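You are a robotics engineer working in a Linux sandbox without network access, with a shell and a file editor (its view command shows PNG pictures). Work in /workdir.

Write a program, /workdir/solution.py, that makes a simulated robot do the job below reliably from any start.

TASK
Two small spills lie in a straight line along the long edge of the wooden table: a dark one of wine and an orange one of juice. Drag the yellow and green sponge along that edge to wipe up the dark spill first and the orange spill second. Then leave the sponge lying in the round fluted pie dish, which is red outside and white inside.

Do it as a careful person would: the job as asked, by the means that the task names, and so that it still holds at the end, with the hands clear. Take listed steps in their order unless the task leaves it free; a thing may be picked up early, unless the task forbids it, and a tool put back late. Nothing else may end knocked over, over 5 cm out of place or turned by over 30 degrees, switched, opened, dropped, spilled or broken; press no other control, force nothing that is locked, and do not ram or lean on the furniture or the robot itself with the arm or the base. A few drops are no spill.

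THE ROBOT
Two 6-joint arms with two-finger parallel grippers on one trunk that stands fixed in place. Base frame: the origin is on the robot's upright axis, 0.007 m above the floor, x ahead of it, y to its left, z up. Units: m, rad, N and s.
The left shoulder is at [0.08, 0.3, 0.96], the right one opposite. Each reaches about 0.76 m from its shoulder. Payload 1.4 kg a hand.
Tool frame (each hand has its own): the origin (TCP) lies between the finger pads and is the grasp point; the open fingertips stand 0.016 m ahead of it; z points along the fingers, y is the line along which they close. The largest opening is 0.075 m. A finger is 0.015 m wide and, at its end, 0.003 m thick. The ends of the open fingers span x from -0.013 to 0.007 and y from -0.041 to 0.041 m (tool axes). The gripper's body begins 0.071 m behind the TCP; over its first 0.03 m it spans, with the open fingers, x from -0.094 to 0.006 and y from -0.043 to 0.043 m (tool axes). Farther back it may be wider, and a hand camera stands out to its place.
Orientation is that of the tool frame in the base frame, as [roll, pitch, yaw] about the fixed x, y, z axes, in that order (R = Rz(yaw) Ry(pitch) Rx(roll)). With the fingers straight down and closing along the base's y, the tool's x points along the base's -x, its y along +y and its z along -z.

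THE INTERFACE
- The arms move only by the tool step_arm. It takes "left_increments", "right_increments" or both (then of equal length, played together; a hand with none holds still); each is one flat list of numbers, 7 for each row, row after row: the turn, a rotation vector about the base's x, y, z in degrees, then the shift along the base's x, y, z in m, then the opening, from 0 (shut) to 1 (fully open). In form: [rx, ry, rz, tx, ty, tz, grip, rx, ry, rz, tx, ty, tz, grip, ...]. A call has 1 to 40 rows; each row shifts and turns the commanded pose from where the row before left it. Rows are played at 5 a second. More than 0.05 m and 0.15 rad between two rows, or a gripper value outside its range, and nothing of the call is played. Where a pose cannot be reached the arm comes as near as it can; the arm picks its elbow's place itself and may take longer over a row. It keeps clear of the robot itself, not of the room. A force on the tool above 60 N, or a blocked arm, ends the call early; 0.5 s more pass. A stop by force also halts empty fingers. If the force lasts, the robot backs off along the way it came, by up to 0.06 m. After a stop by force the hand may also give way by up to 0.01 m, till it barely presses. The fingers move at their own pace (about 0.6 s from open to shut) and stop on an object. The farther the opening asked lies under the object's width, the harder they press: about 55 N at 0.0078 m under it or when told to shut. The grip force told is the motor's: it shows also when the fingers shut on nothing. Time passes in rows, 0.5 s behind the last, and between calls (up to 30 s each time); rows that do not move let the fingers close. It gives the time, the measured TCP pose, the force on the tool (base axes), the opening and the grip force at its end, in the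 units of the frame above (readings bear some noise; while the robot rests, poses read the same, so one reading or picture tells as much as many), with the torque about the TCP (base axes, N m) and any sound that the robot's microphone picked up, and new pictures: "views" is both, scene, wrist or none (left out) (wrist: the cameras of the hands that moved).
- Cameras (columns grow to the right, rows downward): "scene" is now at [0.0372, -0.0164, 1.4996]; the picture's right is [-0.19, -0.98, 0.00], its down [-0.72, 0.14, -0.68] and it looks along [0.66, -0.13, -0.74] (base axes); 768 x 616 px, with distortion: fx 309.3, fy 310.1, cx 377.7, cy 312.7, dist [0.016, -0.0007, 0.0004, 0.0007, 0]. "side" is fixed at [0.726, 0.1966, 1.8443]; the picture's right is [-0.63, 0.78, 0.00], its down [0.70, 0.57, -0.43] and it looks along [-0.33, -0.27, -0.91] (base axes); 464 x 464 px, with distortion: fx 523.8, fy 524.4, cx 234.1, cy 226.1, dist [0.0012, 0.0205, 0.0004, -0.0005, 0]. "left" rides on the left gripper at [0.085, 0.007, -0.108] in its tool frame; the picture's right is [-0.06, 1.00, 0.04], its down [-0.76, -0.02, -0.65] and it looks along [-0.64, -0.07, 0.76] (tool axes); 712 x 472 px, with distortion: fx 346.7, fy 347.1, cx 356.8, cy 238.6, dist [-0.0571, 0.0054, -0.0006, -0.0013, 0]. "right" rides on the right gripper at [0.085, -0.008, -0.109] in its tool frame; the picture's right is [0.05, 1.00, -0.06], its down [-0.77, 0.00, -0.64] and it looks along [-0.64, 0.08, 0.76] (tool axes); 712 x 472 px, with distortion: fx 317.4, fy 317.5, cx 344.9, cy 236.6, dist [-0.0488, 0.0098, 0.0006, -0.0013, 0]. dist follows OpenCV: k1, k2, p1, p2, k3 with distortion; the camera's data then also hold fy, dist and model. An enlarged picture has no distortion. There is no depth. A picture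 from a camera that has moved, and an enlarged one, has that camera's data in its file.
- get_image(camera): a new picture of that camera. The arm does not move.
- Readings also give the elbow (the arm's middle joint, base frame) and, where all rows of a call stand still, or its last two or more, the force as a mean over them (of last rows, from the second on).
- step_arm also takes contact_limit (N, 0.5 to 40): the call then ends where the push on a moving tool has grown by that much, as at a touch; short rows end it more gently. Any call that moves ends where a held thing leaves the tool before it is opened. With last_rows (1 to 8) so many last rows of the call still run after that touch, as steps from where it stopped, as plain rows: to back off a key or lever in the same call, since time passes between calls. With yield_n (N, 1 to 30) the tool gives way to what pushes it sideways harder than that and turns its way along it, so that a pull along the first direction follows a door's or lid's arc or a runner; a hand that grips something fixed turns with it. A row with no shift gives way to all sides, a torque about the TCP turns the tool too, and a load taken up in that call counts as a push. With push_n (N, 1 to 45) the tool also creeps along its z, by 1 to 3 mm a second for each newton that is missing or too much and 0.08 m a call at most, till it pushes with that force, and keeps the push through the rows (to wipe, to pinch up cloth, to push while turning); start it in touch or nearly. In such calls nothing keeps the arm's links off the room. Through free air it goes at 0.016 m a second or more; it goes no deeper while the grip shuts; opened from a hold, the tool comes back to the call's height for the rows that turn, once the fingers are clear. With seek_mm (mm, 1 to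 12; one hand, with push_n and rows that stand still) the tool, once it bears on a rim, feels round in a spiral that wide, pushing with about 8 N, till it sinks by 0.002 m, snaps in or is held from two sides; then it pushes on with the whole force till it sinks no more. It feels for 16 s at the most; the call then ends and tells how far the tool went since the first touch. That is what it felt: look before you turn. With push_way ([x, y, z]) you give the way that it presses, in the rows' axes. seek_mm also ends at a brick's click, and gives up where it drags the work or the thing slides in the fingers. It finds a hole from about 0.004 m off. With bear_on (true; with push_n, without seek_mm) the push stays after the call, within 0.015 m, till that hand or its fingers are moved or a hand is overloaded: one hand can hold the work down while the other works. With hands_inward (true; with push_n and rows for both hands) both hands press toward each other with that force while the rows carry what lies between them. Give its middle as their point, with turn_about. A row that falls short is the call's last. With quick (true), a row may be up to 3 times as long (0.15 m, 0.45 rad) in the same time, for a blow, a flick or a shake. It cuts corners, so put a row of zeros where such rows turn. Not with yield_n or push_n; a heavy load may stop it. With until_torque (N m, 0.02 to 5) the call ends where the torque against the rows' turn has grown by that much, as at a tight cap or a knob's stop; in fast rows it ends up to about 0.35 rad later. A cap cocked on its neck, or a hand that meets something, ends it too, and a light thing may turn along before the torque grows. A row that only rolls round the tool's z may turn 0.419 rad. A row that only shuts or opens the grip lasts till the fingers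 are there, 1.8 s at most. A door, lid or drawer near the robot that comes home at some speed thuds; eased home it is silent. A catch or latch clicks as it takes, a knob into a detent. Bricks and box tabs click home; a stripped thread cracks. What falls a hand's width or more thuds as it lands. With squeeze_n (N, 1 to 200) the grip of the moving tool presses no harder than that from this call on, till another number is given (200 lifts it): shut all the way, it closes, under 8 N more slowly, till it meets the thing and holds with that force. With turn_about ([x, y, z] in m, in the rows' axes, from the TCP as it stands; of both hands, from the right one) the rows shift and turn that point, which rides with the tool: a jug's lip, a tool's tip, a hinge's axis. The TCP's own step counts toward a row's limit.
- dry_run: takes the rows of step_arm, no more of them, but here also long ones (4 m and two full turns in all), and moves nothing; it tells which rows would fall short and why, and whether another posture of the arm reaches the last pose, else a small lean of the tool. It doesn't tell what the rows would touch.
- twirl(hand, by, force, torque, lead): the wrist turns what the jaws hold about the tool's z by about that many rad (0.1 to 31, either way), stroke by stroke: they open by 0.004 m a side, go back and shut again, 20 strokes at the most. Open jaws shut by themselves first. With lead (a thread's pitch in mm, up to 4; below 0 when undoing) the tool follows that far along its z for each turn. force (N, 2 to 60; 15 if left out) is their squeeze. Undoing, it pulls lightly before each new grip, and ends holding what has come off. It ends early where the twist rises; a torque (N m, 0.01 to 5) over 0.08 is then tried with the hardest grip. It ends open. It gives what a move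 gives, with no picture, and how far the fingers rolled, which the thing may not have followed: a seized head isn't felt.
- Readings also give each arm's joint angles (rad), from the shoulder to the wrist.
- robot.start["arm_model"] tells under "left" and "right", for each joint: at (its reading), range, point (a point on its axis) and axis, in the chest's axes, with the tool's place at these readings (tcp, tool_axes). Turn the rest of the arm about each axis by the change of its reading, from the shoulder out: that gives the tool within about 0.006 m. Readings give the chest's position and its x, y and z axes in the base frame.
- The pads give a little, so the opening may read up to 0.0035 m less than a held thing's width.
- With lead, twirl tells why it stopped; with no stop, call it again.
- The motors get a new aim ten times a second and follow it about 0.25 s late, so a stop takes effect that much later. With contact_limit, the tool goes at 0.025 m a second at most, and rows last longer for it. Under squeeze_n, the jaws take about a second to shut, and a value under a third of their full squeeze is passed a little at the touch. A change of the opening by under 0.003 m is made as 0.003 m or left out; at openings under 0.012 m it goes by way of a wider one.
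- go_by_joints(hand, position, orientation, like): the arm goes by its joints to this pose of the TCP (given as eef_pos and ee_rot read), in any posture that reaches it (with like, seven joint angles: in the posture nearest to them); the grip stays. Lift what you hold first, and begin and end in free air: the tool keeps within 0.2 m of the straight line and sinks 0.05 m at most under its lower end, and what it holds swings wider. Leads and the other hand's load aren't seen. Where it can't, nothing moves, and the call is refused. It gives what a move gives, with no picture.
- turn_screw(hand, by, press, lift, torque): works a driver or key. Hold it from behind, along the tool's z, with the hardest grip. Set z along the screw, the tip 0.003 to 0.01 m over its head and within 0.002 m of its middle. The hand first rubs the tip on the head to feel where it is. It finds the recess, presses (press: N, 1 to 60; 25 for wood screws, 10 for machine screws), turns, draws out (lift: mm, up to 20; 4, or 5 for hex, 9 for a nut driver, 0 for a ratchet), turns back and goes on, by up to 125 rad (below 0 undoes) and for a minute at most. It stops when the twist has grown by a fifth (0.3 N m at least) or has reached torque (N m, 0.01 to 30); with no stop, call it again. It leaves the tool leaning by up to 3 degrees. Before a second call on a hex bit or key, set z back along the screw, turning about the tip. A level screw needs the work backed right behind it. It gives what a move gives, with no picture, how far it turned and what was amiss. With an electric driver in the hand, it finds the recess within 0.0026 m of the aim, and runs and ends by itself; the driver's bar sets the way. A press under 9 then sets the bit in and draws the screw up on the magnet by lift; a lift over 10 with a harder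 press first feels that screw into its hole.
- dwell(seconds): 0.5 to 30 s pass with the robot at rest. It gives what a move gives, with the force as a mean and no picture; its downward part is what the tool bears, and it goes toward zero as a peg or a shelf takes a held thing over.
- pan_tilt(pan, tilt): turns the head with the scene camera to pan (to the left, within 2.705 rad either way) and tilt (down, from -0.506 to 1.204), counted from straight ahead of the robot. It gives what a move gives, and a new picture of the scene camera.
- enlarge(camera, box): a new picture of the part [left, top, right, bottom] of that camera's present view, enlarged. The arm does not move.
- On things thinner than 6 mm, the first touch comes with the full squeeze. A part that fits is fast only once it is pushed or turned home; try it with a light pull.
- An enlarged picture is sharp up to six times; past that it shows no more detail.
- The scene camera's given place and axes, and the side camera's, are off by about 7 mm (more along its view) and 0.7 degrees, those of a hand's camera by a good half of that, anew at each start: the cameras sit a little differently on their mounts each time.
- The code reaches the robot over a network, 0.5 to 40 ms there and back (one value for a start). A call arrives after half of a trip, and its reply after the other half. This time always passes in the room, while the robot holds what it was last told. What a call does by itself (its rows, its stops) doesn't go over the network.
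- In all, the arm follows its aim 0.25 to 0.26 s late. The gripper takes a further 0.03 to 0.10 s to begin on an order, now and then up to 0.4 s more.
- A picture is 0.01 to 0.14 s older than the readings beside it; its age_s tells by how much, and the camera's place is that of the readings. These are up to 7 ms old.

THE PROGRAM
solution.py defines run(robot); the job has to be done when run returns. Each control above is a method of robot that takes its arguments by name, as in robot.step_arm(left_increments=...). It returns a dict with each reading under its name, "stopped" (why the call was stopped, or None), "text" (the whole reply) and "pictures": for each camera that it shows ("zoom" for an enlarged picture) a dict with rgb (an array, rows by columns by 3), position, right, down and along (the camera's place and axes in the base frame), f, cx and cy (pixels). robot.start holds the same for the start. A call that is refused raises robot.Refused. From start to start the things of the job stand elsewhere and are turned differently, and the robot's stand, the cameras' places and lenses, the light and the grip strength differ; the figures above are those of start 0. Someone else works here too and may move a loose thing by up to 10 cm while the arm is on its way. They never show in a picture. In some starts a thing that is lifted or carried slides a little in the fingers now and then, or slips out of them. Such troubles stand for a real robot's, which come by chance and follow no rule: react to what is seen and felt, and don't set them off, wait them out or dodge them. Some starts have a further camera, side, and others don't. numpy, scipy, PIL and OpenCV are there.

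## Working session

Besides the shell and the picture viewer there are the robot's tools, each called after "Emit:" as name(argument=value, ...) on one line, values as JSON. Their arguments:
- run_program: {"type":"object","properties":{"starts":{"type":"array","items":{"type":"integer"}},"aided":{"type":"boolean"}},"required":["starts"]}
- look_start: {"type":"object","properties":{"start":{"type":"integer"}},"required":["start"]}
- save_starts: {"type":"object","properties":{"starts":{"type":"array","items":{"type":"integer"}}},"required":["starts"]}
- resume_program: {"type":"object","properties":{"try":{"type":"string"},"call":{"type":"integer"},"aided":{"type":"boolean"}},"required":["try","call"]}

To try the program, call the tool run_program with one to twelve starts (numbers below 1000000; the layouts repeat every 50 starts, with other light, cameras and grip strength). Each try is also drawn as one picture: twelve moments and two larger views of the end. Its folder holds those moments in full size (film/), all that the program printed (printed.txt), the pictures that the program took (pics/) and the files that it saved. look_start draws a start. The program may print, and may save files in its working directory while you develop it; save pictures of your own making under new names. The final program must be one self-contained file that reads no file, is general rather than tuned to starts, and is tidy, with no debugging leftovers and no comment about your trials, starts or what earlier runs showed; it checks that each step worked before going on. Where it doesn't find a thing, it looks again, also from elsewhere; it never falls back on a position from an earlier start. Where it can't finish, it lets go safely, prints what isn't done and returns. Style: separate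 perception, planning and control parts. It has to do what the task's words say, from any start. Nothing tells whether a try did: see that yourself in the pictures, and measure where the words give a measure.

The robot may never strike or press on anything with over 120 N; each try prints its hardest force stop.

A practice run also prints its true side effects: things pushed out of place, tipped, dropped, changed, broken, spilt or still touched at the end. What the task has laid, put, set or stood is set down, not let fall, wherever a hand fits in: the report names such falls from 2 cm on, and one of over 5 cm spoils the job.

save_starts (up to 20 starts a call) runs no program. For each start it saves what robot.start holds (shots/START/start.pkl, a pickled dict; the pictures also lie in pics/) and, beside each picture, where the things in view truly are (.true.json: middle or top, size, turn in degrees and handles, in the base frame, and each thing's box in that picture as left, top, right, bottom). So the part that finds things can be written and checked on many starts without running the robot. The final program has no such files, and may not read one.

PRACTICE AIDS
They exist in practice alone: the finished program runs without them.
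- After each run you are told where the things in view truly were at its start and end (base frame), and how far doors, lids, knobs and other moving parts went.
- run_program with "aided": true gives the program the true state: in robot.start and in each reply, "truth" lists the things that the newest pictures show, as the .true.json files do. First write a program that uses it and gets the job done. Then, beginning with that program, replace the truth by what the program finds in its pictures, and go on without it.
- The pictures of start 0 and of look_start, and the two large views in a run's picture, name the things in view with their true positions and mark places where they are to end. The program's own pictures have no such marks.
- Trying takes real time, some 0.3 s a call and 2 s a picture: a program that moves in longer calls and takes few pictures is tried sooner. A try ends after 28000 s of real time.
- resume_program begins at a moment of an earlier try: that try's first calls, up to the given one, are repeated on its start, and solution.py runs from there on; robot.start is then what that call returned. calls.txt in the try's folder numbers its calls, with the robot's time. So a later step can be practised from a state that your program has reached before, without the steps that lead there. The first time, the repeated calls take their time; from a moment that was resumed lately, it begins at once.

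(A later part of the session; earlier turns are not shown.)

View /workdir/m.png

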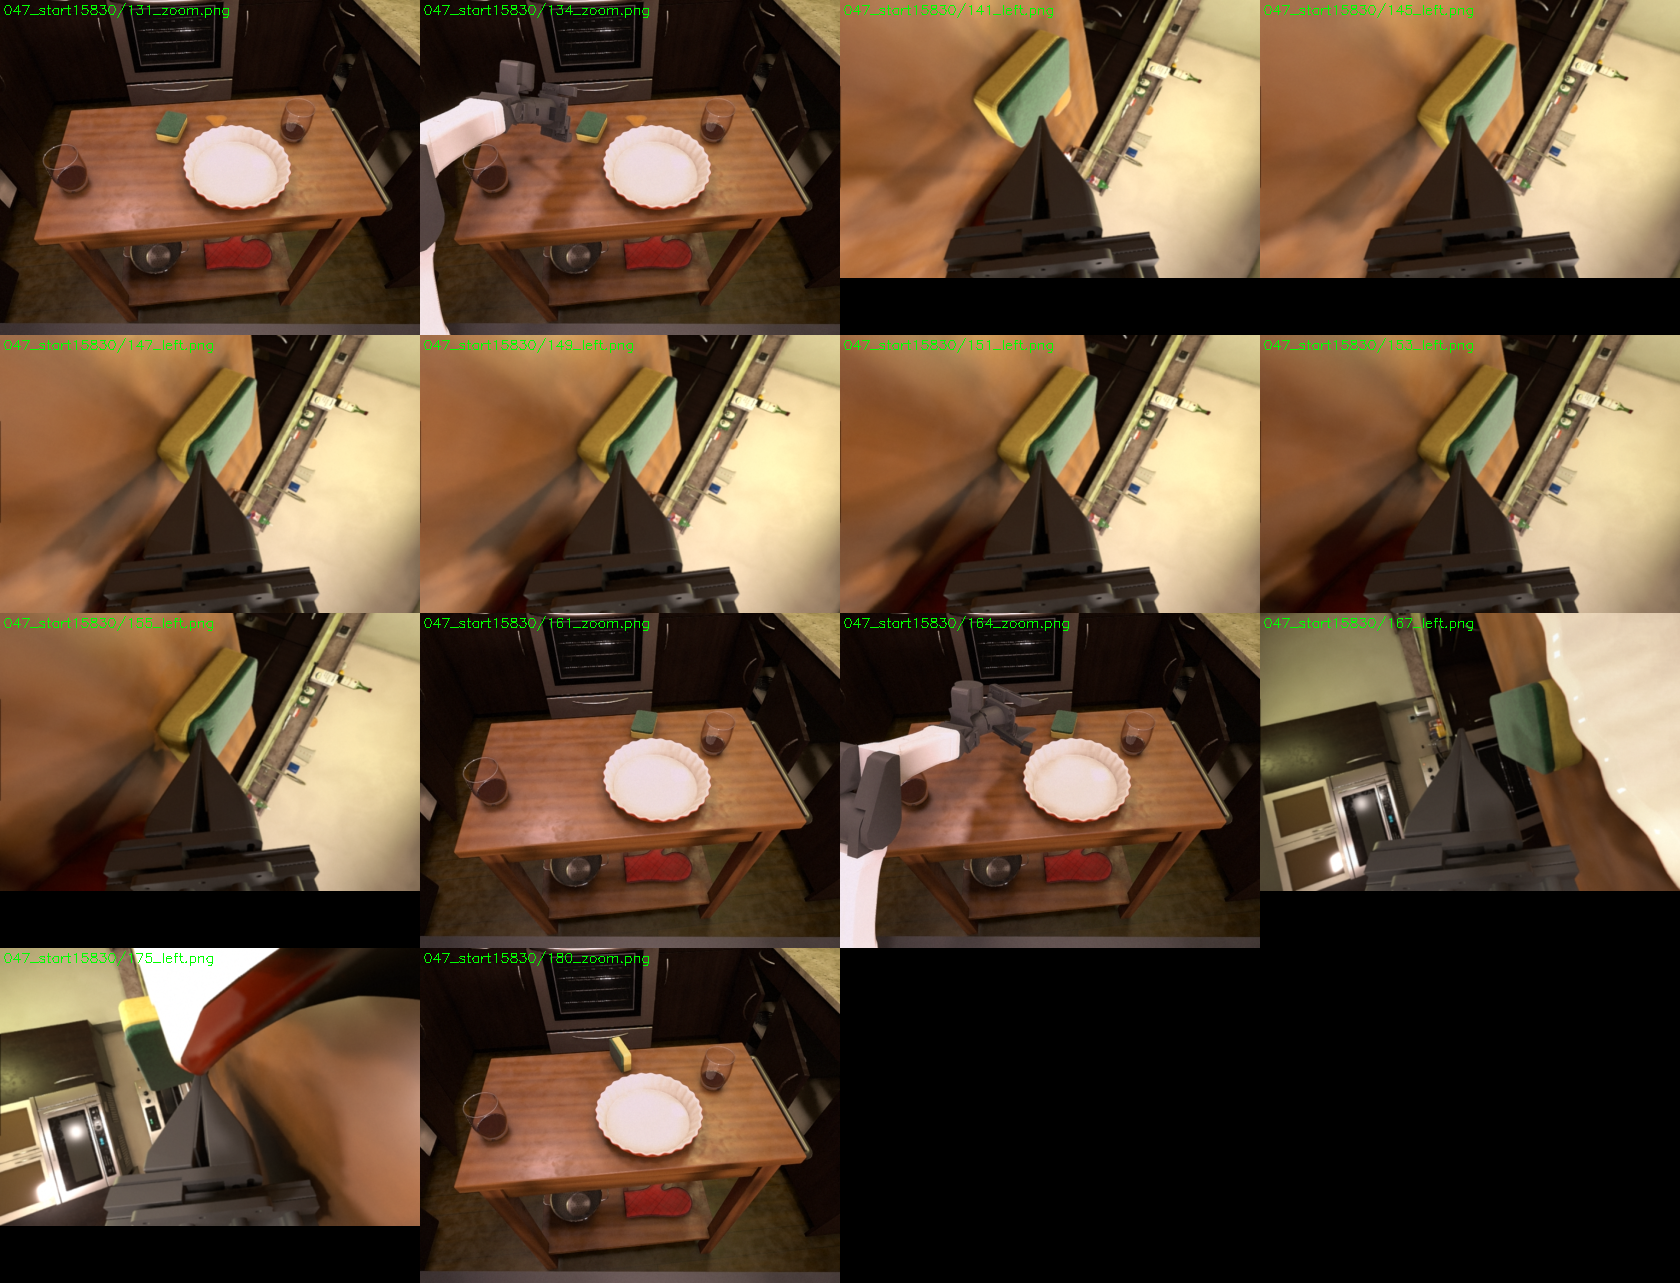

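```bash
cd /workdir && cat src/d_ctrl.py
```

```text
# ======================================================================================
# Control
# ======================================================================================

BRISK, STEADY, SLOW, CREEP = 0.035, 0.022, 0.012, 0.007   # m a row
SET_FORCE, DRAG_FORCE, WIPE_FORCE = 2.0, 2.7, 4.5        # N
SPONGE_FRICTION = 0.8


class Rig:
    """Moves the arms, and keeps their commanded poses and their latest readings."""

    def __init__(self, robot):
        self.robot, self.reply = robot, robot.start
        self.arms = Arm("left", 1.0), Arm("right", -1.0)
        self.command = {arm: self.pose(arm) for arm in self.arms}
        self.opening = {arm: FULL_OPENING for arm in self.arms}

    def pose(self, arm):
        axes = Rotation.from_euler("xyz", self.reply[f"{arm.name}_ee_rot"]).as_matrix()
        return frame(self.reply[f"{arm.name}_eef_pos"] - arm.error, axes)

    def aim(self, arm):
        return shifted(self.command[arm], -arm.error)

    def width(self, arm):
        return self.reply[f"{arm.name}_grip_width"]

    def grips(self, arm):
        return self.reply[f"{arm.name}_grip_force"] > 1.0

    def move(self, arm, poses, pace, rest=0):
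        """Go through the poses in straight lines, then stand still for some rows."""
        for _ in range(8):
            aims = [self.aim(arm)]
            for pose in poses:
                shift, spin = difference(aims[-1], pose)
                count = int(max(length(shift), length(spin) / 4) / pace + 0.99)
                aims.extend(between(aims[-1], pose, count) if count else [])
            poses = self.play(arm, arm.within_reach(np.array(aims + aims[-1:] * rest))[1:])
            if not len(poses):
                return
        raise Setback(f"the {arm.name} arm keeps stopping")

    def play(self, arm, aims):
        """Play a row for each aim; returns those that are left if a mere squashing of the sponge stops the arm."""
        for first in range(0, len(aims), 40):
            part = np.r_[[self.aim(arm)], aims[first:first + 40]]
            shifts, spins = difference(part[:-1], part[1:])
            rows = np.c_[np.degrees(spins), shifts, np.full(len(shifts), self.opening[arm] / FULL_OPENING)]
            self.reply = self.robot.step_arm(**{f"{arm.name}_increments": rows.ravel().tolist()})
            self.command[arm] = shifted(part[-1], arm.error)
            if self.reply["stopped"] or travel(part[-1], self.pose(arm)) > 0.08:
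                reason = self.reply["stopped"] or "it does not follow"
                self.command_outright(arm, self.pose(arm))
                squashed = re.search(r"row (\d+).*held thing left", reason)
                if squashed and self.grips(arm):
                    return aims[first + int(squashed[1]) - 1:]
                raise Setback(f"the {arm.name} arm stopped: {reason}")
        return []

    def command_outright(self, arm, pose):
        """Rows only change the command, and a stop shifts it; naming a pose close by makes it known again."""
        self.command[arm] = target = shifted(pose, arm.error)
        try:
            self.reply = self.robot.go_by_joints(
                hand=arm.name, position=place_of(target).tolist(), like=list(self.reply[f"{arm.name}_joint angles"]),
                orientation=Rotation.from_matrix(axes_of(target)).as_euler("xyz").tolist())
        except self.robot.Refused:
            self.command[arm] = shifted(self.pose(arm), arm.error)

    def go_to_rest(self, arm, route):
        self.move(arm, route, BRISK)
        self.command_outright(arm, route[-1])
        self.opening[arm] = FULL_OPENING

    def set_opening(self, arm, opening):
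        self.opening[arm] = opening
        self.move(arm, [], SLOW, rest=3)

    def settle_at(self, arm, pose):
        """Go to a pose nearby, correcting the command until the readings agree with it, most closely along
        the line on which the fingers close; returns whether they do."""
        for attempt in range(8):
            error = place_of(pose) - place_of(self.pose(arm))
            if attempt and length(error @ axes_of(pose) / (0.004, 0.0015, 0.004)) < 0.75 + 0.25 * attempt:
                return True
            step = np.clip(0.7 * error, -0.005, 0.005) if attempt else error
            lead = place_of(self.aim(arm)) + step - place_of(pose)
            self.move(arm, [shifted(pose, np.clip(lead, -0.015, 0.015))], CREEP, rest=1)
        return False

    def press(self, arm, tool, force, pace):
        self.move(arm, [pressing(arm, tool, -force * UP)], pace)

    def slide(self, arm, tools, force, pace):
        """Pull the sponge, which is pressed on the table at the first pose, through the others."""
        commands = []
        for start, end in zip(tools, tools[1:]):
            way = place_of(end) - place_of(start)
            push = force * (SPONGE_FRICTION * way / length(way) - UP)
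            passed = between(start, end, 1 + int(length(way) / 0.06))
            commands += [pressing(arm, tool, push) for tool in (start, *passed)]
        self.move(arm, commands, pace, rest=1)


# ======================================================================================
# The job
# ======================================================================================

MOST_STEPS, MOST_SETBACKS = 50, 12


class Job:
    """Looks, plans one move, makes it, and starts over until the job is seen to be done."""

    def __init__(self, robot):
        self.rig = Rig(robot)
        self.eyes = Eyes(self.rig)
        self.scene = self.eyes.scene
        self.grips = list_grips(self.rig.arms)
        self.hold = None       # the Grip or Pin of the hand that is away from its rest
        self.carrying = False
        self.mishaps = (Setback, robot.Refused, ValueError)   # a fit that breaks down raises the last

    def run(self):
        """After a setback the hand withdraws, so that everything is looked at anew."""
        setbacks, step = 0, self.clear_the_view
        for _ in range(MOST_STEPS):
            try:
                if step():
                    print("The sponge lies in the pie dish.")
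                    return
                step = self.advance
            except self.mishaps as setback:
                print(f"Setback: {setback}.")
                setbacks, step = setbacks + 1, self.withdraw
                if setbacks == MOST_SETBACKS:
                    break
        self.give_up()

    def clear_the_view(self):
        """Let each hand's camera see its open fingers, and take the arms aside."""
        for arm in self.rig.arms:
            self.eyes.hand_view(arm)
            self.rig.go_to_rest(arm, first_way_to_rest(arm, self.rig.pose(arm)))

    def advance(self):
        """Do the next step; returns whether the whole job is seen to be done."""
        scene = self.scene
        if self.carrying:
            move = Planner(scene, self.grips).proceed(self.hold, self.rig.aim(self.hold.arm))
            self.carry(move.route)
            if self.eyes.sees_change():
                return False
        else:
            self.eyes.survey()
            if not scene.spills and scene.dish.holds(scene.sponge):
                return True
            move = Planner(scene, self.grips).begin()
        steps = {"take": self.take, "wipe": self.wipe, "place": self.set_down, "set aside": self.set_down,
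                 "drag": self.drag, "drag over": self.drag, "measure": self.measure}
        steps[move.purpose](move)
        return False

    def calibrate(self, expected, tolerance):
        """Tie the hand's readings to the map by where its camera sees the sponge; returns the tool's pose there."""
        seen = self.eyes.measure_sponge(self.hold.arm, expected)
        if seen is None or length(place_of(seen - expected)) > tolerance or seen[:, 0] @ expected[:, 0] < 0.975:
            raise Setback("the hand's camera does not show the sponge where it was")
        self.hold.arm.error += place_of(seen - expected)
        return frame(place_of(expected), axes_of(seen)) @ self.hold.tool

    def go_to_lookout(self, move):
        """Bring an empty hand near the sponge, and check that nothing was moved meanwhile."""
        self.hold = move.hold
        self.rig.move(move.hold.arm, move.route, BRISK, rest=2)
        if self.eyes.sees_change(move.sponges[0]):
            raise Setback("the sponge or the dish has been moved")

    def measure(self, move):
        """Only find out how far away the sponge truly is."""
        self.go_to_lookout(move)
        self.calibrate(move.sponges[0], 0.07)
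        raise Setback("the sponge lies at the limit of the arms' reach")

    def approach(self, move):
        """Bring the hand just above the sponge, looking on the way; returns the tool's pose at the sponge."""
        rig, hold, arm, sponge = self.rig, move.hold, move.hold.arm, move.sponges[0]
        self.scene.tried.append(sponge @ hold.tool)
        self.go_to_lookout(move)
        tool = sponge @ hold.tool if arm.calibrated else self.calibrate(sponge, 0.07)
        space = Workspace(self.scene)
        route = space.route(arm, rig.aim(arm), hold.backed_off(tool), hold.opening)
        if route is None or space.handling_cost(hold, move.sponges).max() >= BLOCKED:
            raise Setback("the hand has no room at the sponge")
        rig.opening[arm], arm.calibrated = hold.opening, False
        rig.move(arm, route, STEADY, rest=1)
        rig.settle_at(arm, space.close_lookout(hold, tool, sponge))
        tool, arm.calibrated = self.calibrate(sponge, 0.022), True
        return tool

    def take(self, move):
        """A finger that came down on the sponge's edge would flip it, so the last bit is done in small steps."""
        rig, hold, tool = self.rig, move.hold, self.approach(move)
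        rig.settle_at(hold.arm, hold.backed_off(tool, 0.45))
        tool = self.calibrate(move.sponges[0], 0.01)
        for share in (0.36, 0.2, 0.0):
            if not rig.settle_at(hold.arm, hold.backed_off(tool, share)):
                raise Setback("the fingers did not get down beside the sponge")
        self.carrying = True
        rig.set_opening(hold.arm, GRIP_WIDTH)
        self.carry([shifted(tool, CARRY * UP)], SLOW)

    def drag(self, move):
        """Pull the sponge bit by bit, and stop if it starts to turn or to tilt."""
        rig, arm, tool = self.rig, move.hold.arm, self.approach(move)
        if move.purpose == "drag over":
            self.scene.spills[0].wipes += 1
        sponge, stops = move.hold.sponge_at(tool), drag_stops(tool, move.sponges)
        opaque = Workspace(replace(self.scene, glasses=[]))
        rig.press(arm, tool, DRAG_FORCE, CREEP)
        for start, stop in zip(stops, stops[1:]):
            rig.slide(arm, [start, stop], DRAG_FORCE, CREEP)
            expected = shifted(sponge, place_of(rig.pose(arm)) - place_of(tool))
            if opaque.obstruction(stop, expected) < 0.25 and not self.eyes.sponge_follows(arm, expected):
                break
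        rig.press(arm, stop, DRAG_FORCE / 2, CREEP)
        self.withdraw()

    def carry(self, route, pace=STEADY):
        self.rig.move(self.hold.arm, route, pace)
        if not self.rig.grips(self.hold.arm):
            raise Setback("the sponge is not between the fingers")

    def wipe(self, move):
        """Stroke the held sponge over the spill, then move it aside to see what is left."""
        spill, tools = self.scene.spills[0], move.sponges @ self.hold.tool
        spill.wipes += 1
        self.rig.press(self.hold.arm, tools[0], WIPE_FORCE, SLOW)
        self.rig.slide(self.hold.arm, tools, WIPE_FORCE, SLOW)
        self.rig.press(self.hold.arm, tools[-1], WIPE_FORCE / 2, SLOW)
        self.carry([shifted(tools[-1], CARRY * UP)], SLOW)
        route = way_out_of_sight(self.scene, self.hold, self.rig.aim(self.hold.arm))
        if route is not None:
            self.carry(route)
        if route is None or not self.eyes.update_spills(self.eyes.glance()):
            self.withdraw()

    def set_down(self, move):
        self.withdraw(move.sponges[-1])

    def let_go(self):
        """Open the fingers and back off; foam that clings to a fingertip is set down once more."""
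        rig, grip, arm = self.rig, self.hold, self.hold.arm
        rig.set_opening(arm, FULL_OPENING)
        down, pressed = rig.pose(arm), rig.aim(arm)
        for aside in (0.0, 0.006, -0.006, 0.012, -0.012):
            if aside:
                rig.move(arm, [shifted(pressed, aside * axes_of(down)[:, 1])], SLOW, rest=2)
            rig.move(arm, [down, grip.backed_off(down, 1.15)], SLOW, rest=1)
            if not self.eyes.sponge_clings(arm, grip.sponge_at(down), grip.sponge_at(rig.pose(arm))):
                return

    def withdraw(self, sponge=None):
        """Set the sponge down, in the given pose or where it is, let go, and return to rest."""
        rig, hold, scene = self.rig, self.hold, self.scene
        if hold is None:
            return
        arm, carrying, self.carrying = hold.arm, self.carrying, False
        if carrying and rig.grips(arm):
            if sponge is None:
                held = hold.sponge_at(rig.pose(arm))
                sponge = lying(place_of(held), scene.height + DISH_FLOOR * scene.dish.holds(held), yaw_of(held))
            tool = sponge @ hold.tool
            rig.move(arm, [shifted(tool, 0.01 * UP), tool, pressing(arm, tool, -SET_FORCE * UP)], SLOW, rest=1)
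        if rig.opening[arm] == GRIP_WIDTH:
            self.let_go()
        elif place_of(rig.pose(arm))[2] < scene.height + SPONGE[2] + CARRY:
            rig.move(arm, [shifted(rig.pose(arm), 0.005 * UP), hold.backed_off(rig.pose(arm), 1.2)], SLOW)
        route = Workspace(scene, caution=0.015).route(arm, rig.aim(arm), rest_pose(arm), rig.opening[arm])
        if route is None:
            rig.move(arm, [shifted(rig.aim(arm), CARRY * UP)], SLOW)
            raise Setback("the hand has no free way back")
        rig.go_to_rest(arm, route)
        self.hold = None

    def give_up(self):
        """Let go safely, and say what is not done."""
        try:
            self.withdraw()
        except self.mishaps as setback:
            print(f"Setback: {setback}.")
        for name in ("wine", "juice") if self.scene.spills is None else (spill.name for spill in self.scene.spills):
            print(f"Not done: wiping up the {name}.")
        print("Not done: leaving the sponge in the pie dish.")


def run(robot):
    Job(robot).run()
```

```bash
cd /workdir && cat src/c_plan.py
```

```text
# ======================================================================================
# Planning
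# ======================================================================================

GRIP_WIDTH = 0.036      # the fingers' gap while they hold the sponge
GRIP_HEIGHT = 0.025     # of the TCP over the sponge's sole
CARRY = 0.035           # how high the sponge is carried over what lies below it
# Strokes: the run-up to the spill, how far the sponge's track reaches beyond the spill, and the cost.
STROKES = ((0.16, 0.02, 0.0), (0.08, 0.02, 0.3), (0.04, 0.02, 1.0), (0.04, 0.01, 2.0), (0.04, 0.002, 3.5))
CHANGE = 1.5            # the cost of letting go of the sponge and taking it anew
DRAG, DRAG_EFFORT = 2.0, 8.0   # the cost of a drag under the fingertips, and of each metre of it
BLOCKED = 1000.0        # the cost from which on a pose or a plan is impossible
YAWS = compass(24)
SPOT_SPACING = 0.03
SHORT_DRAG = 0.03       # too short to turn the sponge much, or to tip it over
DRAG_LAG = 0.008        # how far a dragged sponge stays behind its command
SURE_REACH = 0.75       # beyond it the map is not exact enough to plan with
# The places on the sponge's top where the fingertips may press to drag it.
TOUCHES = np.array(list(product(np.linspace(-0.036, 0.036, 19), np.linspace(-0.024, 0.024, 13), SPONGE[2:])))
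RANDOM = np.random.default_rng(0)


@dataclass(eq=False)
class Hold:
    """A way for a hand to move the sponge."""
    arm: Arm
    tool: np.ndarray     # the tool's pose in the sponge's frame
    cost: float = 0.0

    def sponge_at(self, tool):
        return tool @ np.linalg.inv(self.tool)


class Grip(Hold):
    """The sponge between the fingers, across its width."""
    opening = FULL_OPENING

    @staticmethod
    def backed_off(tool, share=1.0):
        return shifted(tool, share * (0.025 * UP - 0.05 * tool[..., :3, 2]))


class Pin(Hold):
    """The sponge pressed to the table under the shut fingertips."""
    opening = 0.0

    @staticmethod
    def backed_off(tool, share=1.0):
        return shifted(tool, share * np.array([-0.008, 0.0, 0.035]))


@dataclass
class Move:
    """One step of the job."""
    purpose: str         # "take", "wipe", "place", "set aside", "drag", "drag over" or "measure"
    hold: Hold
    route: np.ndarray    # tool poses that lead to where the work begins
    sponges: np.ndarray  # the sponge's poses during the work


def list_grips(arms):
    """Leaning the hand and holding the sponge off-centre both add reach."""
    grips, kinds = [], [*product((-30, -15, 0, 15, 25, 35, 42), (0.0, 0.02)), (42, 0.032)]
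    for arm, (lean, offset) in product(arms, kinds):
        tool = frame([-np.copysign(offset, lean), 0.0, GRIP_HEIGHT], tool_axes(0, lean))
        grips.append(Grip(arm, tool, (offset / 0.027) ** 4 + 0.004 * abs(lean - 15)))
    return grips


def list_pins():
    """Tool poses with the fingertips at the origin and the camera to one side, and their costs."""
    azimuth, lean, roll = np.array([*product(range(-60, 61, 15), (35, 45, 54, 62, 68), (-88, -70, 70, 88)),
                                    *product(range(-40, 41, 5), (73, 77, 80), (-92, -76, 76, 92))]).T
    axes = tool_axes(azimuth, lean, roll)
    # Nearly flat fingers may bear on the sponge with their flank, and turn it.
    costs = np.interp(lean, (54, 68, 80), (0.0, 0.7, 3.3)) + 0.01 * (88 - abs(roll))
    return frame(axes @ (0.003, 0.0, 0.003 - FINGERTIP), axes), costs


def tipping_risks(sponge, way):
    """The cost of each touch for a drag. Friction puts the load on the sole ahead of the fingertips,
    and the sponge tilts if that nears its outline; a short drag cannot turn it or tip it over."""
    sole, longness = Rectangle(np.zeros(2), 0.0, SPONGE[:2] / 2), np.interp(length(way) / SHORT_DRAG, (1, 2), (0, 1))
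    loads = TOUCHES + 1.1 * SPONGE[2] * way @ axes_of(sponge) / length(way)
    least = 0.002 + 0.007 * longness
    return (strain((sole.inside(loads) - least) / (0.022 - least)) + strain((sole.inside(TOUCHES) - 0.004) / 0.01)
            + (1 + 2 * longness) * (length((TOUCHES + loads)[:, :2] / 2) / 0.03) ** 2)


def rest_pose(arm):
    """Beside the robot, out of the head camera's view of the table."""
    azimuth = 55 * arm.side
    return frame(arm.base + 0.25 * heading(np.radians(azimuth)) + 0.1 * UP, tool_axes(azimuth, 20))


def first_way_to_rest(arm, tool):
    """Up and in, and only then aside, since nothing is known of the table yet."""
    out = place_of(tool)[:2] - arm.base[:2]
    place = arm.base[:2] + out * min(1.0, 0.25 / length(out))
    return [frame(at_height(place, max(1.02, place_of(tool)[2])), axes_of(tool)), rest_pose(arm)]


def pressing(arm, tool, force):
    """The command under which the soft joints bring the tool to a pose where it exerts a force on the sponge."""
    joints = arm.solve(shifted(tool, 0.0015 * force * UP))[0]
    levers = (place_of(arm.tool(joints + 1e-4 * np.eye(6))) - place_of(arm.tool(joints))) / 1e-4
    return arm.tool(joints + levers @ force / JOINT_STIFFNESS)


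def drag_stops(tool, sponges):
    """The tool's poses along a drag, at most a short drag apart, and ending a little beyond it."""
    shifts = place_of(sponges) - place_of(sponges[0])
    shifts[-1] *= 1 + DRAG_LAG / length(shifts[-1])
    gone = np.r_[0, np.cumsum(length(np.diff(shifts, axis=0)))]
    stops = np.linspace(0, gone[-1], 2 + int(gone[-1] / SHORT_DRAG))
    return shifted(tool, np.transpose([np.interp(stops, gone, part) for part in shifts.T]))


def strain(room):
    """The cost of having only a share of the room that is wanted."""
    share = np.clip(room, 0, 1)
    return 3 * (1 - share) ** 2 / (share + 0.2) + BLOCKED * (room < 0)


def cheapest(costs, count):
    """The indices of the few lowest costs that are possible at all."""
    return [np.unravel_index(i, costs.shape) for i in np.argsort(costs, None)[:count] if costs.flat[i] < BLOCKED]


class Workspace:
    """Judges poses by their reach and their clearance, and finds routes between them."""

    SPONGE_SPHERES = np.array(list(product((-0.033, 0, 0.033), (-0.018, 0.018), [SPONGE[2] / 2])))
    PINS, PIN_COSTS = list_pins()

    def __init__(self, scene, caution=0.0):
        self.scene, self.caution = scene, caution   # caution: further clearance that is wanted

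    def room_from_things(self, centres, radii, doubt):
        """The share of the wanted clearance that spheres keep from the dish's wall and from the glasses."""
        dish = self.scene.dish
        x, y, z = np.moveaxis(centres - self.scene.height * UP, -1, 0)
        out = np.sqrt((x - dish.centre[0]) ** 2 + (y - dish.centre[1]) ** 2) - dish.radius + DISH_WALL
        up_the_wall = np.clip((out * DISH_WALL + z * DISH_HEIGHT) / (DISH_WALL ** 2 + DISH_HEIGHT ** 2), 0, 1)
        gap = np.sqrt((out - up_the_wall * DISH_WALL) ** 2 + (z - up_the_wall * DISH_HEIGHT) ** 2) - radii
        room = gap / (0.018 + doubt)
        above = np.maximum(z - GLASS_HEIGHT, 0)
        for glass in self.scene.glasses:
            beside = np.maximum(np.sqrt((x - glass[0]) ** 2 + (y - glass[1]) ** 2) - GLASS_RADIUS, 0)
            room = np.minimum(room, (np.sqrt(beside ** 2 + above ** 2) - radii - 0.005) / (0.03 + doubt))
        return room.min(-1)

    def arm_cost(self, arm, tools, opening, ground=0.0):
        """The cost of tool poses, by their reach and their clearance; ground is kept free above the table."""
        scene = self.scene
        joints, spare = arm.solve(tools)
        room, reached = spare / 0.02, spare > 0
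        centres, radii = arm.spheres(joints[reached], opening)
        # The hand's true tilt is uncertain, so parts far from the TCP need more clearance.
        doubt = self.caution + 0.13 * np.minimum(length(centres[:1] - place_of(tools[reached][:1])[:, None]), 0.16)
        ground = np.maximum(ground, DISH_FLOOR * (length(centres[..., :2] - scene.dish.centre) < scene.dish.radius))
        above = np.maximum(centres[..., 2] - scene.height - ground, 0)
        beside = np.minimum(scene.table.inside(centres) + 0.03, 0)
        from_table = ((np.sqrt(above ** 2 + beside ** 2) - radii) / (0.003 + doubt)).min(-1)
        room[reached] = np.min([room[reached], from_table, self.room_from_things(centres, radii, doubt)], 0)
        return strain(room) + 0.4 * np.maximum(1 - spare / 0.08, 0) ** 2

    def sponge_cost(self, sponges, spills=()):
        """The sponge stays over the table, off the things on it, and off the given spills."""
        centres, radius = carried(sponges, self.SPONGE_SPHERES), SPONGE[2] / 2
        room = np.minimum(self.room_from_things(centres, radius, 0.0),
                          (self.scene.table.inside(place_of(sponges)) - 0.01) / 0.045)
        for spill in spills:
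            room = np.minimum(room, (-spill.area.inside(centres).max(-1) - radius) / 0.025)
        return strain(room)

    def repetition(self, tools):
        """What has been tried before, and has not finished the stage, costs more each time."""
        return sum(1.5 * np.exp(-(travel(tried, tools) / 0.05) ** 2) for tried in self.scene.tried)

    def handling_cost(self, hold, sponges):
        """What it costs to take or to leave the sponge in these poses."""
        tools = sponges @ hold.tool
        costs = self.arm_cost(hold.arm, tools, hold.opening)
        free = costs < BLOCKED
        costs[free] = np.maximum(costs[free], self.arm_cost(hold.arm, hold.backed_off(tools[free]), hold.opening))
        return costs + self.repetition(tools)

    def pin_costs(self, arm, tracks):
        """What it costs to lead the fingertips along each track of points, with each of the pins."""
        costs = np.zeros((len(tracks), len(self.PINS)))
        for points in np.swapaxes(tracks, 0, 1):
            i, j = np.nonzero(costs < BLOCKED)
            costs[i, j] = np.maximum(costs[i, j], self.arm_cost(arm, shifted(self.PINS[j], points[i]), Pin.opening))
        return costs + self.PIN_COSTS + self.repetition(shifted(self.PINS, tracks[:, :1]))

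    def sight_gap(self, arm, tools, point):
        """How far the arm keeps from the head camera's line of sight to a point on the table."""
        centres, radii = arm.spheres(arm.solve(tools)[0], FULL_OPENING)
        sight = at_height(point, self.scene.height) - self.scene.eye
        return (length(np.cross(centres - self.scene.eye, sight)) / length(sight) - radii).min(-1)

    def obstruction(self, tools, sponge):
        """How far dish and glasses get in the way of the hand camera's view of the sponge."""
        sights = carried(tools, CAMERA_IN_TOOL[None]) - place_of(sponge)
        points = place_of(sponge) + sights * np.linspace(0.3, 0.9, 12)[:, None]
        return np.maximum(1 - self.room_from_things(points, 0.0, 0.0), 0)

    def close_lookout(self, hold, tool, sponge):
        """The last pose on the hand's way to the sponge from which its camera has a free view."""
        shares = np.linspace(0.65, 1.85, 7)
        tools = hold.backed_off(tool, shares[:, None])
        blocked = self.arm_cost(hold.arm, hold.arm.within_reach(tools), hold.opening) >= BLOCKED
        return tools[(shares + 3 * self.obstruction(tools, sponge) + BLOCKED * blocked).argmin()]

    def lookout(self, hold, sponge, count=1500):
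        """A pose well clear of everything, in which both the hand's and the head's camera see the sponge."""
        spins = RANDOM.normal(size=(count, 3)) * RANDOM.uniform(0, 0.5, (count, 1))
        axes = Rotation.from_rotvec(spins).as_matrix() @ axes_of(sponge @ hold.tool)
        sights = RANDOM.uniform((-0.6, -0.3, 1), (-0.3, 0.3, 1), (count, 3))
        distances = RANDOM.uniform(0.18, 0.32, count)
        sights = np.einsum("nij,nj->ni", axes, sights * (distances / length(sights))[:, None])
        tools = frame(place_of(sponge) - sights - axes @ CAMERA_IN_TOOL, axes)
        hiding = np.maximum(1 - self.sight_gap(hold.arm, tools, place_of(sponge)) / 0.04, 0)
        costs = self.arm_cost(hold.arm, tools, FULL_OPENING, SPONGE[2]) + self.obstruction(tools, sponge) + hiding
        return tools[(costs + 4 * distances + 0.5 * length(spins)).argmin()]

    def detours(self, arm, start, end, grip, count=160):
        """Tool poses scattered about the way between two others."""
        first, last = arm.solve(np.array([start, end]))[0]
        tools = arm.tool(first + RANDOM.random((count, 1)) * (last - first))
        scatter = np.linspace(0, 1, count)[:, None] * RANDOM.normal(size=(count, 4))
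        scatter[:, 2] = np.abs(scatter[:, 2])
        if grip is None:
            return shifted(tools, 0.13 * scatter[:, :3])
        sponges, height = grip.sponge_at(tools), self.scene.height + CARRY + 0.09 * scatter[:, 2]
        places, yaws = place_of(sponges) + 0.1 * scatter[:, :3], yaw_of(sponges) + 0.6 * scatter[:, 3]
        return lying(places, height, yaws) @ grip.tool

    def route(self, arm, start, end, opening, grip=None):
        """Tool poses that lead from start to end, empty-handed or with the sponge; None if there is no way."""
        def pose_cost(tools):
            if grip is None:
                return self.arm_cost(arm, tools, opening, SPONGE[2])
            sponges = grip.sponge_at(tools)
            return (self.arm_cost(arm, tools, opening) + self.sponge_cost(sponges, self.scene.spills[1:])
                    + 8 * np.maximum(place_of(sponges)[..., 2] - self.scene.height - CARRY, 0))

        def leg_cost(origins, targets):
            tools = between(origins, targets, 28)
            costs = pose_cost(tools)
            costs = np.where(travel(start, tools) < 0.03, np.minimum(costs, 30), costs)
            under_way = np.minimum(travel(start, tools), travel(tools, end)) > 0.03
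            return (travel(origins, targets) * (1 + 3 * costs.mean(-1)) + 0.2 * (costs * under_way).max(-1)
                    + BLOCKED * (costs.max(-1) >= BLOCKED))

        vias = np.r_[[start, end], self.detours(arm, start, end, grip)]
        first, last = leg_cost(start, vias), leg_cost(vias, end)
        i, j = (np.r_[np.arange(len(vias)), RANDOM.choice(np.argsort(legs)[:70], 300)] for legs in (first, last))
        totals = first[i] + leg_cost(vias[i], vias[j]) + last[j] + 0.03 * (i > 1)
        best = totals.argmin()
        return np.array([vias[i[best]], vias[j[best]], end]) if totals[best] < BLOCKED else None


def half_extents(yaws):
    """How far the sponge's sole reaches along and across a line, when it is turned against it."""
    return np.moveaxis(carried(lying([0, 0], 0, yaws), sponge_points(margin=-0.004)).max(-2)[..., :2], -1, 0)


def with_neighbours(costs):
    """The sponge never comes to lie quite as planned, so the costs of a spot's neighbours count too."""
    around = ndimage.uniform_filter(np.minimum(costs, costs.min() + 6), 3, mode=("nearest", "nearest", "wrap"))
    return np.maximum(costs, (costs + around) / 2)


class Planner:
    """Chooses the next move, looking ahead through the stages that are left: each spill, then the dish."""

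    def __init__(self, scene, grips):
< truncated lines 282-287 >
..., scene.height, YAWS)
        line = np.outer(np.arange(-0.14, 0.14, 0.012), (1, 0))
        lines = [spill.area.to_base(spill.wet.centre + line) for spill in scene.spills]
        self.sites = KDTree(np.concatenate([self.cells.data, *lines]))
        tops = lying(self.sites.data, scene.height + SPONGE[2], 0.0)
        tracks = place_of(np.stack([tops, Pin.backed_off(tops)], 1))
        self.site_costs = np.hstack([self.space.pin_costs(arm, tracks) for arm in self.arms]).astype(np.float32)
        self.onward = []   # for each stage: what is still to pay once the sponge is let go at each spot
        self.now = self.later = self.leaving = None
        self.look_ahead()

    def near(self, values, sponges):
        """The values of the spots that are nearest to the given poses."""
        cells = self.cells.query(place_of(sponges)[..., :2])[1]
        turns = np.round(yaw_of(sponges) / YAWS[1]).astype(int) % values.shape[-1]
        return values.reshape(-1, values.shape[-1])[cells, turns]

    def pinning(self, tracks):
        """Roughly what it costs to drag the sponge along tracks of points, with the best arm and pin."""
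        ways = tracks[..., -1:, :] - tracks[..., :1, :]
        touches = tracks - 0.022 * ways / np.maximum(length(ways), SPOT_SPACING)[..., None]
        return self.site_costs[self.sites.query(touches)[1]].max(-2).min(-1)

    def strokes(self, stage):
        """Ways to wipe along the edge in a grip, over a spill and back in a second lane, and their costs."""
        spill, paths, costs = self.scene.spills[stage], [], []
        for yaw, (run_up, margin, cost) in product(YAWS, STROKES):
            # How far the sole reaches from its middle, straight along and across the stroke.
            along, across = 1 / (np.abs(turn("z", yaw)[:2, :2]) / (SPONGE[:2] / 2 - 0.003)).max(1)
            lane = max(spill.wet.half[1] + margin - across, margin / 2)
            end = max(spill.wet.half[0] - along, -0.01) + 2 * margin + 0.02 * abs(np.sin(2 * yaw))
            corners = np.array([(-run_up, -lane), (end, -lane), (end, lane), (-min(run_up, 0.07), lane)])
            paths.append(lying(spill.area.to_base(spill.wet.centre + corners), self.scene.height, spill.area.yaw + yaw))
            costs.append(cost + 40 * lane)
        paths = np.array(paths)
        return paths, costs + self.space.sponge_cost(paths, self.scene.spills[stage + 1:]).max(-1)

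    def drags_over(self, stage, sponges):
        """For each pose, the drag that joins the spills' line and goes over a spill, and its cost."""
        spill, yaws = self.scene.spills[stage], yaw_of(sponges)
        x, y = np.moveaxis(spill.area.to_local(place_of(sponges)) - spill.wet.centre, -1, 0)
        along, across = half_extents(yaws - spill.area.yaw)
        way, slack = np.where(x < 0, 1, -1), across - spill.wet.half[1] - 0.01
        lane = np.where(slack > 0, np.clip(y, -slack / 2, slack / 2), np.copysign(slack, y))
        run_up = np.maximum(np.abs(x) - spill.wet.half[0], 0.001)
        swerve = np.clip(lane - y, -0.6 * run_up, 0.6 * run_up)
        # The sponge has to end where it does not hide the spill's place from the head camera.
        shade = SPONGE[2] * spill.area.to_local(self.scene.eye)[0] / (self.scene.eye[2] - self.scene.height)
        end = way * (spill.wet.half[0] + along + 0.012 + np.maximum(way * shade, 0))
        corners = np.stack([np.stack([x, x + way * np.minimum(run_up, 3 * np.abs(swerve) + 0.001), end], -1),
                            np.stack([y, y + swerve, y + swerve], -1)], -1)
        paths = lying(spill.area.to_base(spill.wet.centre + corners), self.scene.height, yaws[..., None])
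        missed = np.abs(y + swerve - lane) + np.maximum(-slack, 0) + np.maximum(spill.wet.half[0] - np.abs(x), 0)
        passed = np.linspace(paths[..., 1:, :, :], paths[..., :-1, :, :], 4, endpoint=False)
        return paths, (DRAG + DRAG_EFFORT * np.abs(end - x) + 300 * missed + BLOCKED * (missed > 0.03)
                       + self.space.sponge_cost(passed, self.scene.spills[stage + 1:]).max((0, -1)))

    def placings(self, arm):
        """Ways from above the rim down to the dish's floor, and their costs; tilting the sponge adds reach."""
        dish = self.scene.dish
        floor = at_height(dish.centre, self.scene.height + DISH_FLOOR)
        out = at_height(floor - arm.base, 0.0)
        out /= length(out)
        poses, costs = [], []
        offsets = np.linspace(0, dish.radius - DISH_WALL - 0.027, 9)
        for offset, tilt, gap in product(offsets, np.radians([-16, -8, 0, 8, 16, 24, 36]), (0, 0.012)):
            pose = frame(floor - offset * out, turn("z", YAWS) @ turn("y", -tilt))
            corners = carried(pose, sponge_points())
            rise = gap + (floor[2] + dish.depth_profile(corners) - corners[..., 2]).max(-1)
            poses.append(shifted(pose, rise[:, None] * UP))
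            costs.append(12 * offset + (rise / 0.01) ** 2)
        way_in = np.outer((1.0, 0.5, 0.0), (DISH_HEIGHT - DISH_FLOOR + CARRY) * UP - DISH_WALL * out)
        paths = shifted(np.concatenate(poses)[:, None], way_in)
        return paths, np.concatenate(costs) + np.minimum(self.space.sponge_cost(paths), (BLOCKED, 2, 2)).max(-1)

    def work(self, stage, arm):
        """The ways to do a stage in a grip, and what they cost whatever the grip."""
        return self.strokes(stage) if stage < len(self.scene.spills) else self.placings(arm)

    def work_costs(self, stage, grip, work):
        """What those ways cost in one grip."""
        paths, costs = work
        moving = self.space.arm_cost(grip.arm, paths @ grip.tool, GRIP_WIDTH).max(-1)
        if stage < len(self.scene.spills):
            return costs + moving
        return costs + np.maximum(moving, self.space.handling_cost(grip, paths[:, -1]))

    def distance_to(self, stage, sponges):
        places = [spill.area.centre for spill in self.scene.spills] + [self.scene.dish.centre]
        return length(place_of(sponges)[..., :2] - places[stage])

    def drags_between_spots(self):
        """For each two spots: the spots on the line between them, and what it costs to drag along it."""
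        cells = self.cells.data
        lines = np.linspace(cells[:, None], cells, 7, axis=2)
        pinning = np.minimum([self.pinning(tracks) for tracks in lines[:, :, ::3]], 50)
        return self.cells.query(lines)[1], DRAG + DRAG_EFFORT * length(cells - cells[:, None]) + pinning

    def look_ahead(self):
        """Work back from the last stage. For each grip this gives what the next stage costs (now), what
        those after it cost (later), and what all cost if the sponge is first set down at a spot (leaving)."""
        spills, spots, space = self.scene.spills, self.spots, self.space
        handling = np.stack([space.handling_cost(grip, spots) for grip in self.grips], -1)
        lines, dragging = self.drags_between_spots()
        best = np.zeros(len(self.grips))
        for stage in reversed(range(len(spills) + 1)):
            works = {arm: self.work(stage, arm) for arm in self.arms}
            self.now, self.later = np.array([self.work_costs(stage, g, works[g.arm]).min() for g in self.grips]), best
            direct = self.now + self.later + self.distance_to(stage, spots)[..., None]
            crowding = space.sponge_cost(spots, spills[stage + 1:]) + BLOCKED * self.scene.dish.covers(spots)
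            drags = dragging[..., None] + crowding.reshape(-1, len(YAWS))[lines].max(2)
            by_drag = by_change = np.inf
            if stage < len(spills):
                paths, by_drag = self.drags_over(stage, spots)
                by_drag += self.pinning(place_of(paths)[..., :2]) + self.near(self.onward[0], paths[..., -1, :, :])
            for _ in range(4):
                onward = (handling + [grip.cost for grip in self.grips] + np.minimum(direct, by_change)).min(-1)
                onward = np.minimum(np.minimum(onward, np.roll(onward, len(YAWS) // 2, -1)), by_drag)
                onward = CHANGE + crowding + with_neighbours(onward)
                self.leaving = handling + (onward + space.sponge_cost(spots, spills[stage:]))[..., None]
                by_change = self.leaving.min((0, 1, 2)) + 0.2
                by_drag = np.minimum(by_drag, (drags + onward.reshape(-1, len(YAWS))).min(1).reshape(onward.shape))
            self.onward.insert(0, onward)
            best = np.minimum(self.now + self.later, by_change)

    def grip_choices(self):
        """The cheapest ways to grip the sponge where it lies, each with its cost."""
        sponges = self.scene.sponge @ lying([0, 0], 0, compass(2))
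        to_spots = np.array([travel(sponge, self.spots) for sponge in sponges])
        costs = np.array([grip.cost + self.space.handling_cost(grip, sponges)
                          + np.minimum(self.now[i] + self.later[i] + self.distance_to(0, sponges),
                                       (self.leaving[..., i] + to_spots).min((1, 2, 3)))
                          for i, grip in enumerate(self.grips)])
        return [(costs[i, side], Move("take", self.grips[i], None, sponges[[side]])) for i, side in cheapest(costs, 5)]

    def drag_paths(self):
        """The ways to drag the sponge to a better spot or over the spill, with their costs and purposes."""
        sponge, spills = self.scene.sponge, self.scene.spills
        here, far = place_of(sponge), self.centres[length(self.centres - place_of(sponge)[:2]) > 0.04]
        ends = lying(np.r_[(here + SHORT_DRAG * heading(YAWS))[:, :2], far], self.scene.height, yaw_of(sponge))
        paths, passed = np.linspace(sponge, ends, 3, axis=1), between(sponge, ends, 8)[:, 1:]
        costs = DRAG + DRAG_EFFORT * travel(sponge, ends) + self.near(self.onward[0], ends)
        costs += self.space.sponge_cost(passed, spills[1:]).max(-1)
        costs += np.minimum(self.space.sponge_cost(passed, spills[:1]).max(-1), 0.9 * CHANGE)
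        if not spills:
            return paths, costs, ["drag"] * len(ends)
        path, cost = self.drags_over(0, sponge[None])
        cost += self.near(self.onward[1], path[:, -1]) - 0.5
        return np.r_[paths, path], np.r_[costs, cost], ["drag"] * len(ends) + ["drag over"]

    def drag_choices(self, to_beat):
        """The cheapest ways to drag the sponge, each with its cost."""
        sponge, space, choices = self.scene.sponge, self.space, []
        paths, costs, purposes = self.drag_paths()
        touches = carried(sponge, TOUCHES)
        reaching = {arm: space.pin_costs(arm, touches[:, None]).min(1) for arm in self.arms}
        for (i,), arm in product(cheapest(costs, len(costs)), self.arms):
            path, way = paths[i], place_of(paths[i, -1] - sponge)
            risks = costs[i] + tipping_risks(sponge, way)
            least, distances = risks + reaching[arm], length(touches + way - arm.base)
            # Where the path's end is hard to reach, a touch nearer to the arm may serve.
            for j in dict.fromkeys((least + weight * distances).argmin() for weight in (0, 100, 400)):
                if least[j] < to_beat + 0.3:
                    passed = np.concatenate([path[:1], *between(path[:2], path[1:], 5), Pin.backed_off(path[::2])])
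                    totals = risks[j] + space.pin_costs(arm, place_of(passed - sponge)[None] + touches[j])[0]
                    tool = np.linalg.inv(sponge) @ shifted(space.PINS[totals.argmin()], touches[j])
                    choices.append((totals.min(), Move(purposes[i], Pin(arm, tool), None, path)))
                    to_beat = min(to_beat, totals.min())
        return [choice for choice in choices if choice[0] < BLOCKED]

    def measuring_move(self):
        """The map may put the sponge a little too far away; the nearer hand's camera can tell."""
        sponge = self.scene.sponge
        arm = min(self.arms, key=lambda arm: length(place_of(sponge) - arm.base))
        x, y, _ = place_of(sponge) - arm.base
        axes = tool_axes(np.degrees(np.arctan2(y, x) - yaw_of(sponge)), 70, 88)
        return Move("measure", Pin(arm, frame(SPONGE[2] * UP, axes)), None, sponge[None])

    def begin(self):
        """The next move of an empty hand; its route ends where the hand looks at the sponge."""
        measuring, choices = self.measuring_move(), []
        arm = measuring.hold.arm
        if arm.error.any() or length(place_of(self.scene.sponge) - arm.base) < SURE_REACH:
            choices += self.grip_choices()
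            choices += self.drag_choices(choices[0][0] if choices else BLOCKED)
            choices.sort(key=lambda choice: choice[0])
        for move in [move for _, move in choices[:8]] + [measuring]:
            arm = move.hold.arm
            wary = Workspace(self.scene, caution=0.015 if arm.calibrated else 0.03)
            move.route = wary.route(arm, rest_pose(arm), wary.lookout(move.hold, move.sponges[0]), FULL_OPENING)
            if move.route is not None:
                return move
        raise Setback("no hand has a free way towards the sponge")

    def proceed(self, grip, tool):
        """The next move with the sponge in hand: the next stage, or to a spot where another hold takes over."""
        index, work = self.grips.index(grip), self.work(0, grip.arm)
        paths = [*work[0], *self.spots.reshape(-1, 1, 4, 4)]
        costs = np.r_[self.work_costs(0, grip, work) + self.later[index] - 0.5, self.leaving[..., index].ravel()]
        starts = np.array([path[0] for path in paths])
        starts[:, 2, 3] = np.maximum(starts[:, 2, 3], self.scene.height + CARRY)
        starts = starts @ grip.tool
        way = travel(tool, starts)
        # Where no route leads to the best choices, nearer ones are tried.
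        for (i,) in dict.fromkeys(choice for weight in (1, 3, 8) for choice in cheapest(costs + weight * way, 4)):
            route = self.space.route(grip.arm, tool, starts[i], GRIP_WIDTH, grip)
            if route is not None:
                purpose = "set aside" if i >= len(work[0]) else "wipe" if self.scene.spills else "place"
                return Move(purpose, grip, route, paths[i])
        raise Setback("there is no way on with the sponge")


def way_out_of_sight(scene, grip, tool):
    """A route that takes arm and sponge out of the head camera's view of the spill that is due."""
    space, area, held = Workspace(scene, caution=0.02), scene.spills[0].area, grip.sponge_at(tool)
    steps = RANDOM.uniform(-1, 1, (3000, 3)) * (0.22, 0.22, 0.7)
    sponges = lying(place_of(held) + steps, scene.height + CARRY, yaw_of(held) + steps[:, 2])
    tools = sponges @ grip.tool
    costs = space.arm_cost(grip.arm, tools, GRIP_WIDTH) + space.sponge_cost(sponges, scene.spills)
    costs += strain((space.sight_gap(grip.arm, tools, area.centre) - area.half.max() - 0.035) / 0.03)
    for choice in cheapest(costs + 4 * travel(tool, tools) + BLOCKED * scene.dish.covers(sponges), 3):
        route = space.route(grip.arm, tool, tools[choice], GRIP_WIDTH, grip)
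        if route is not None:
            return route
    return None
```

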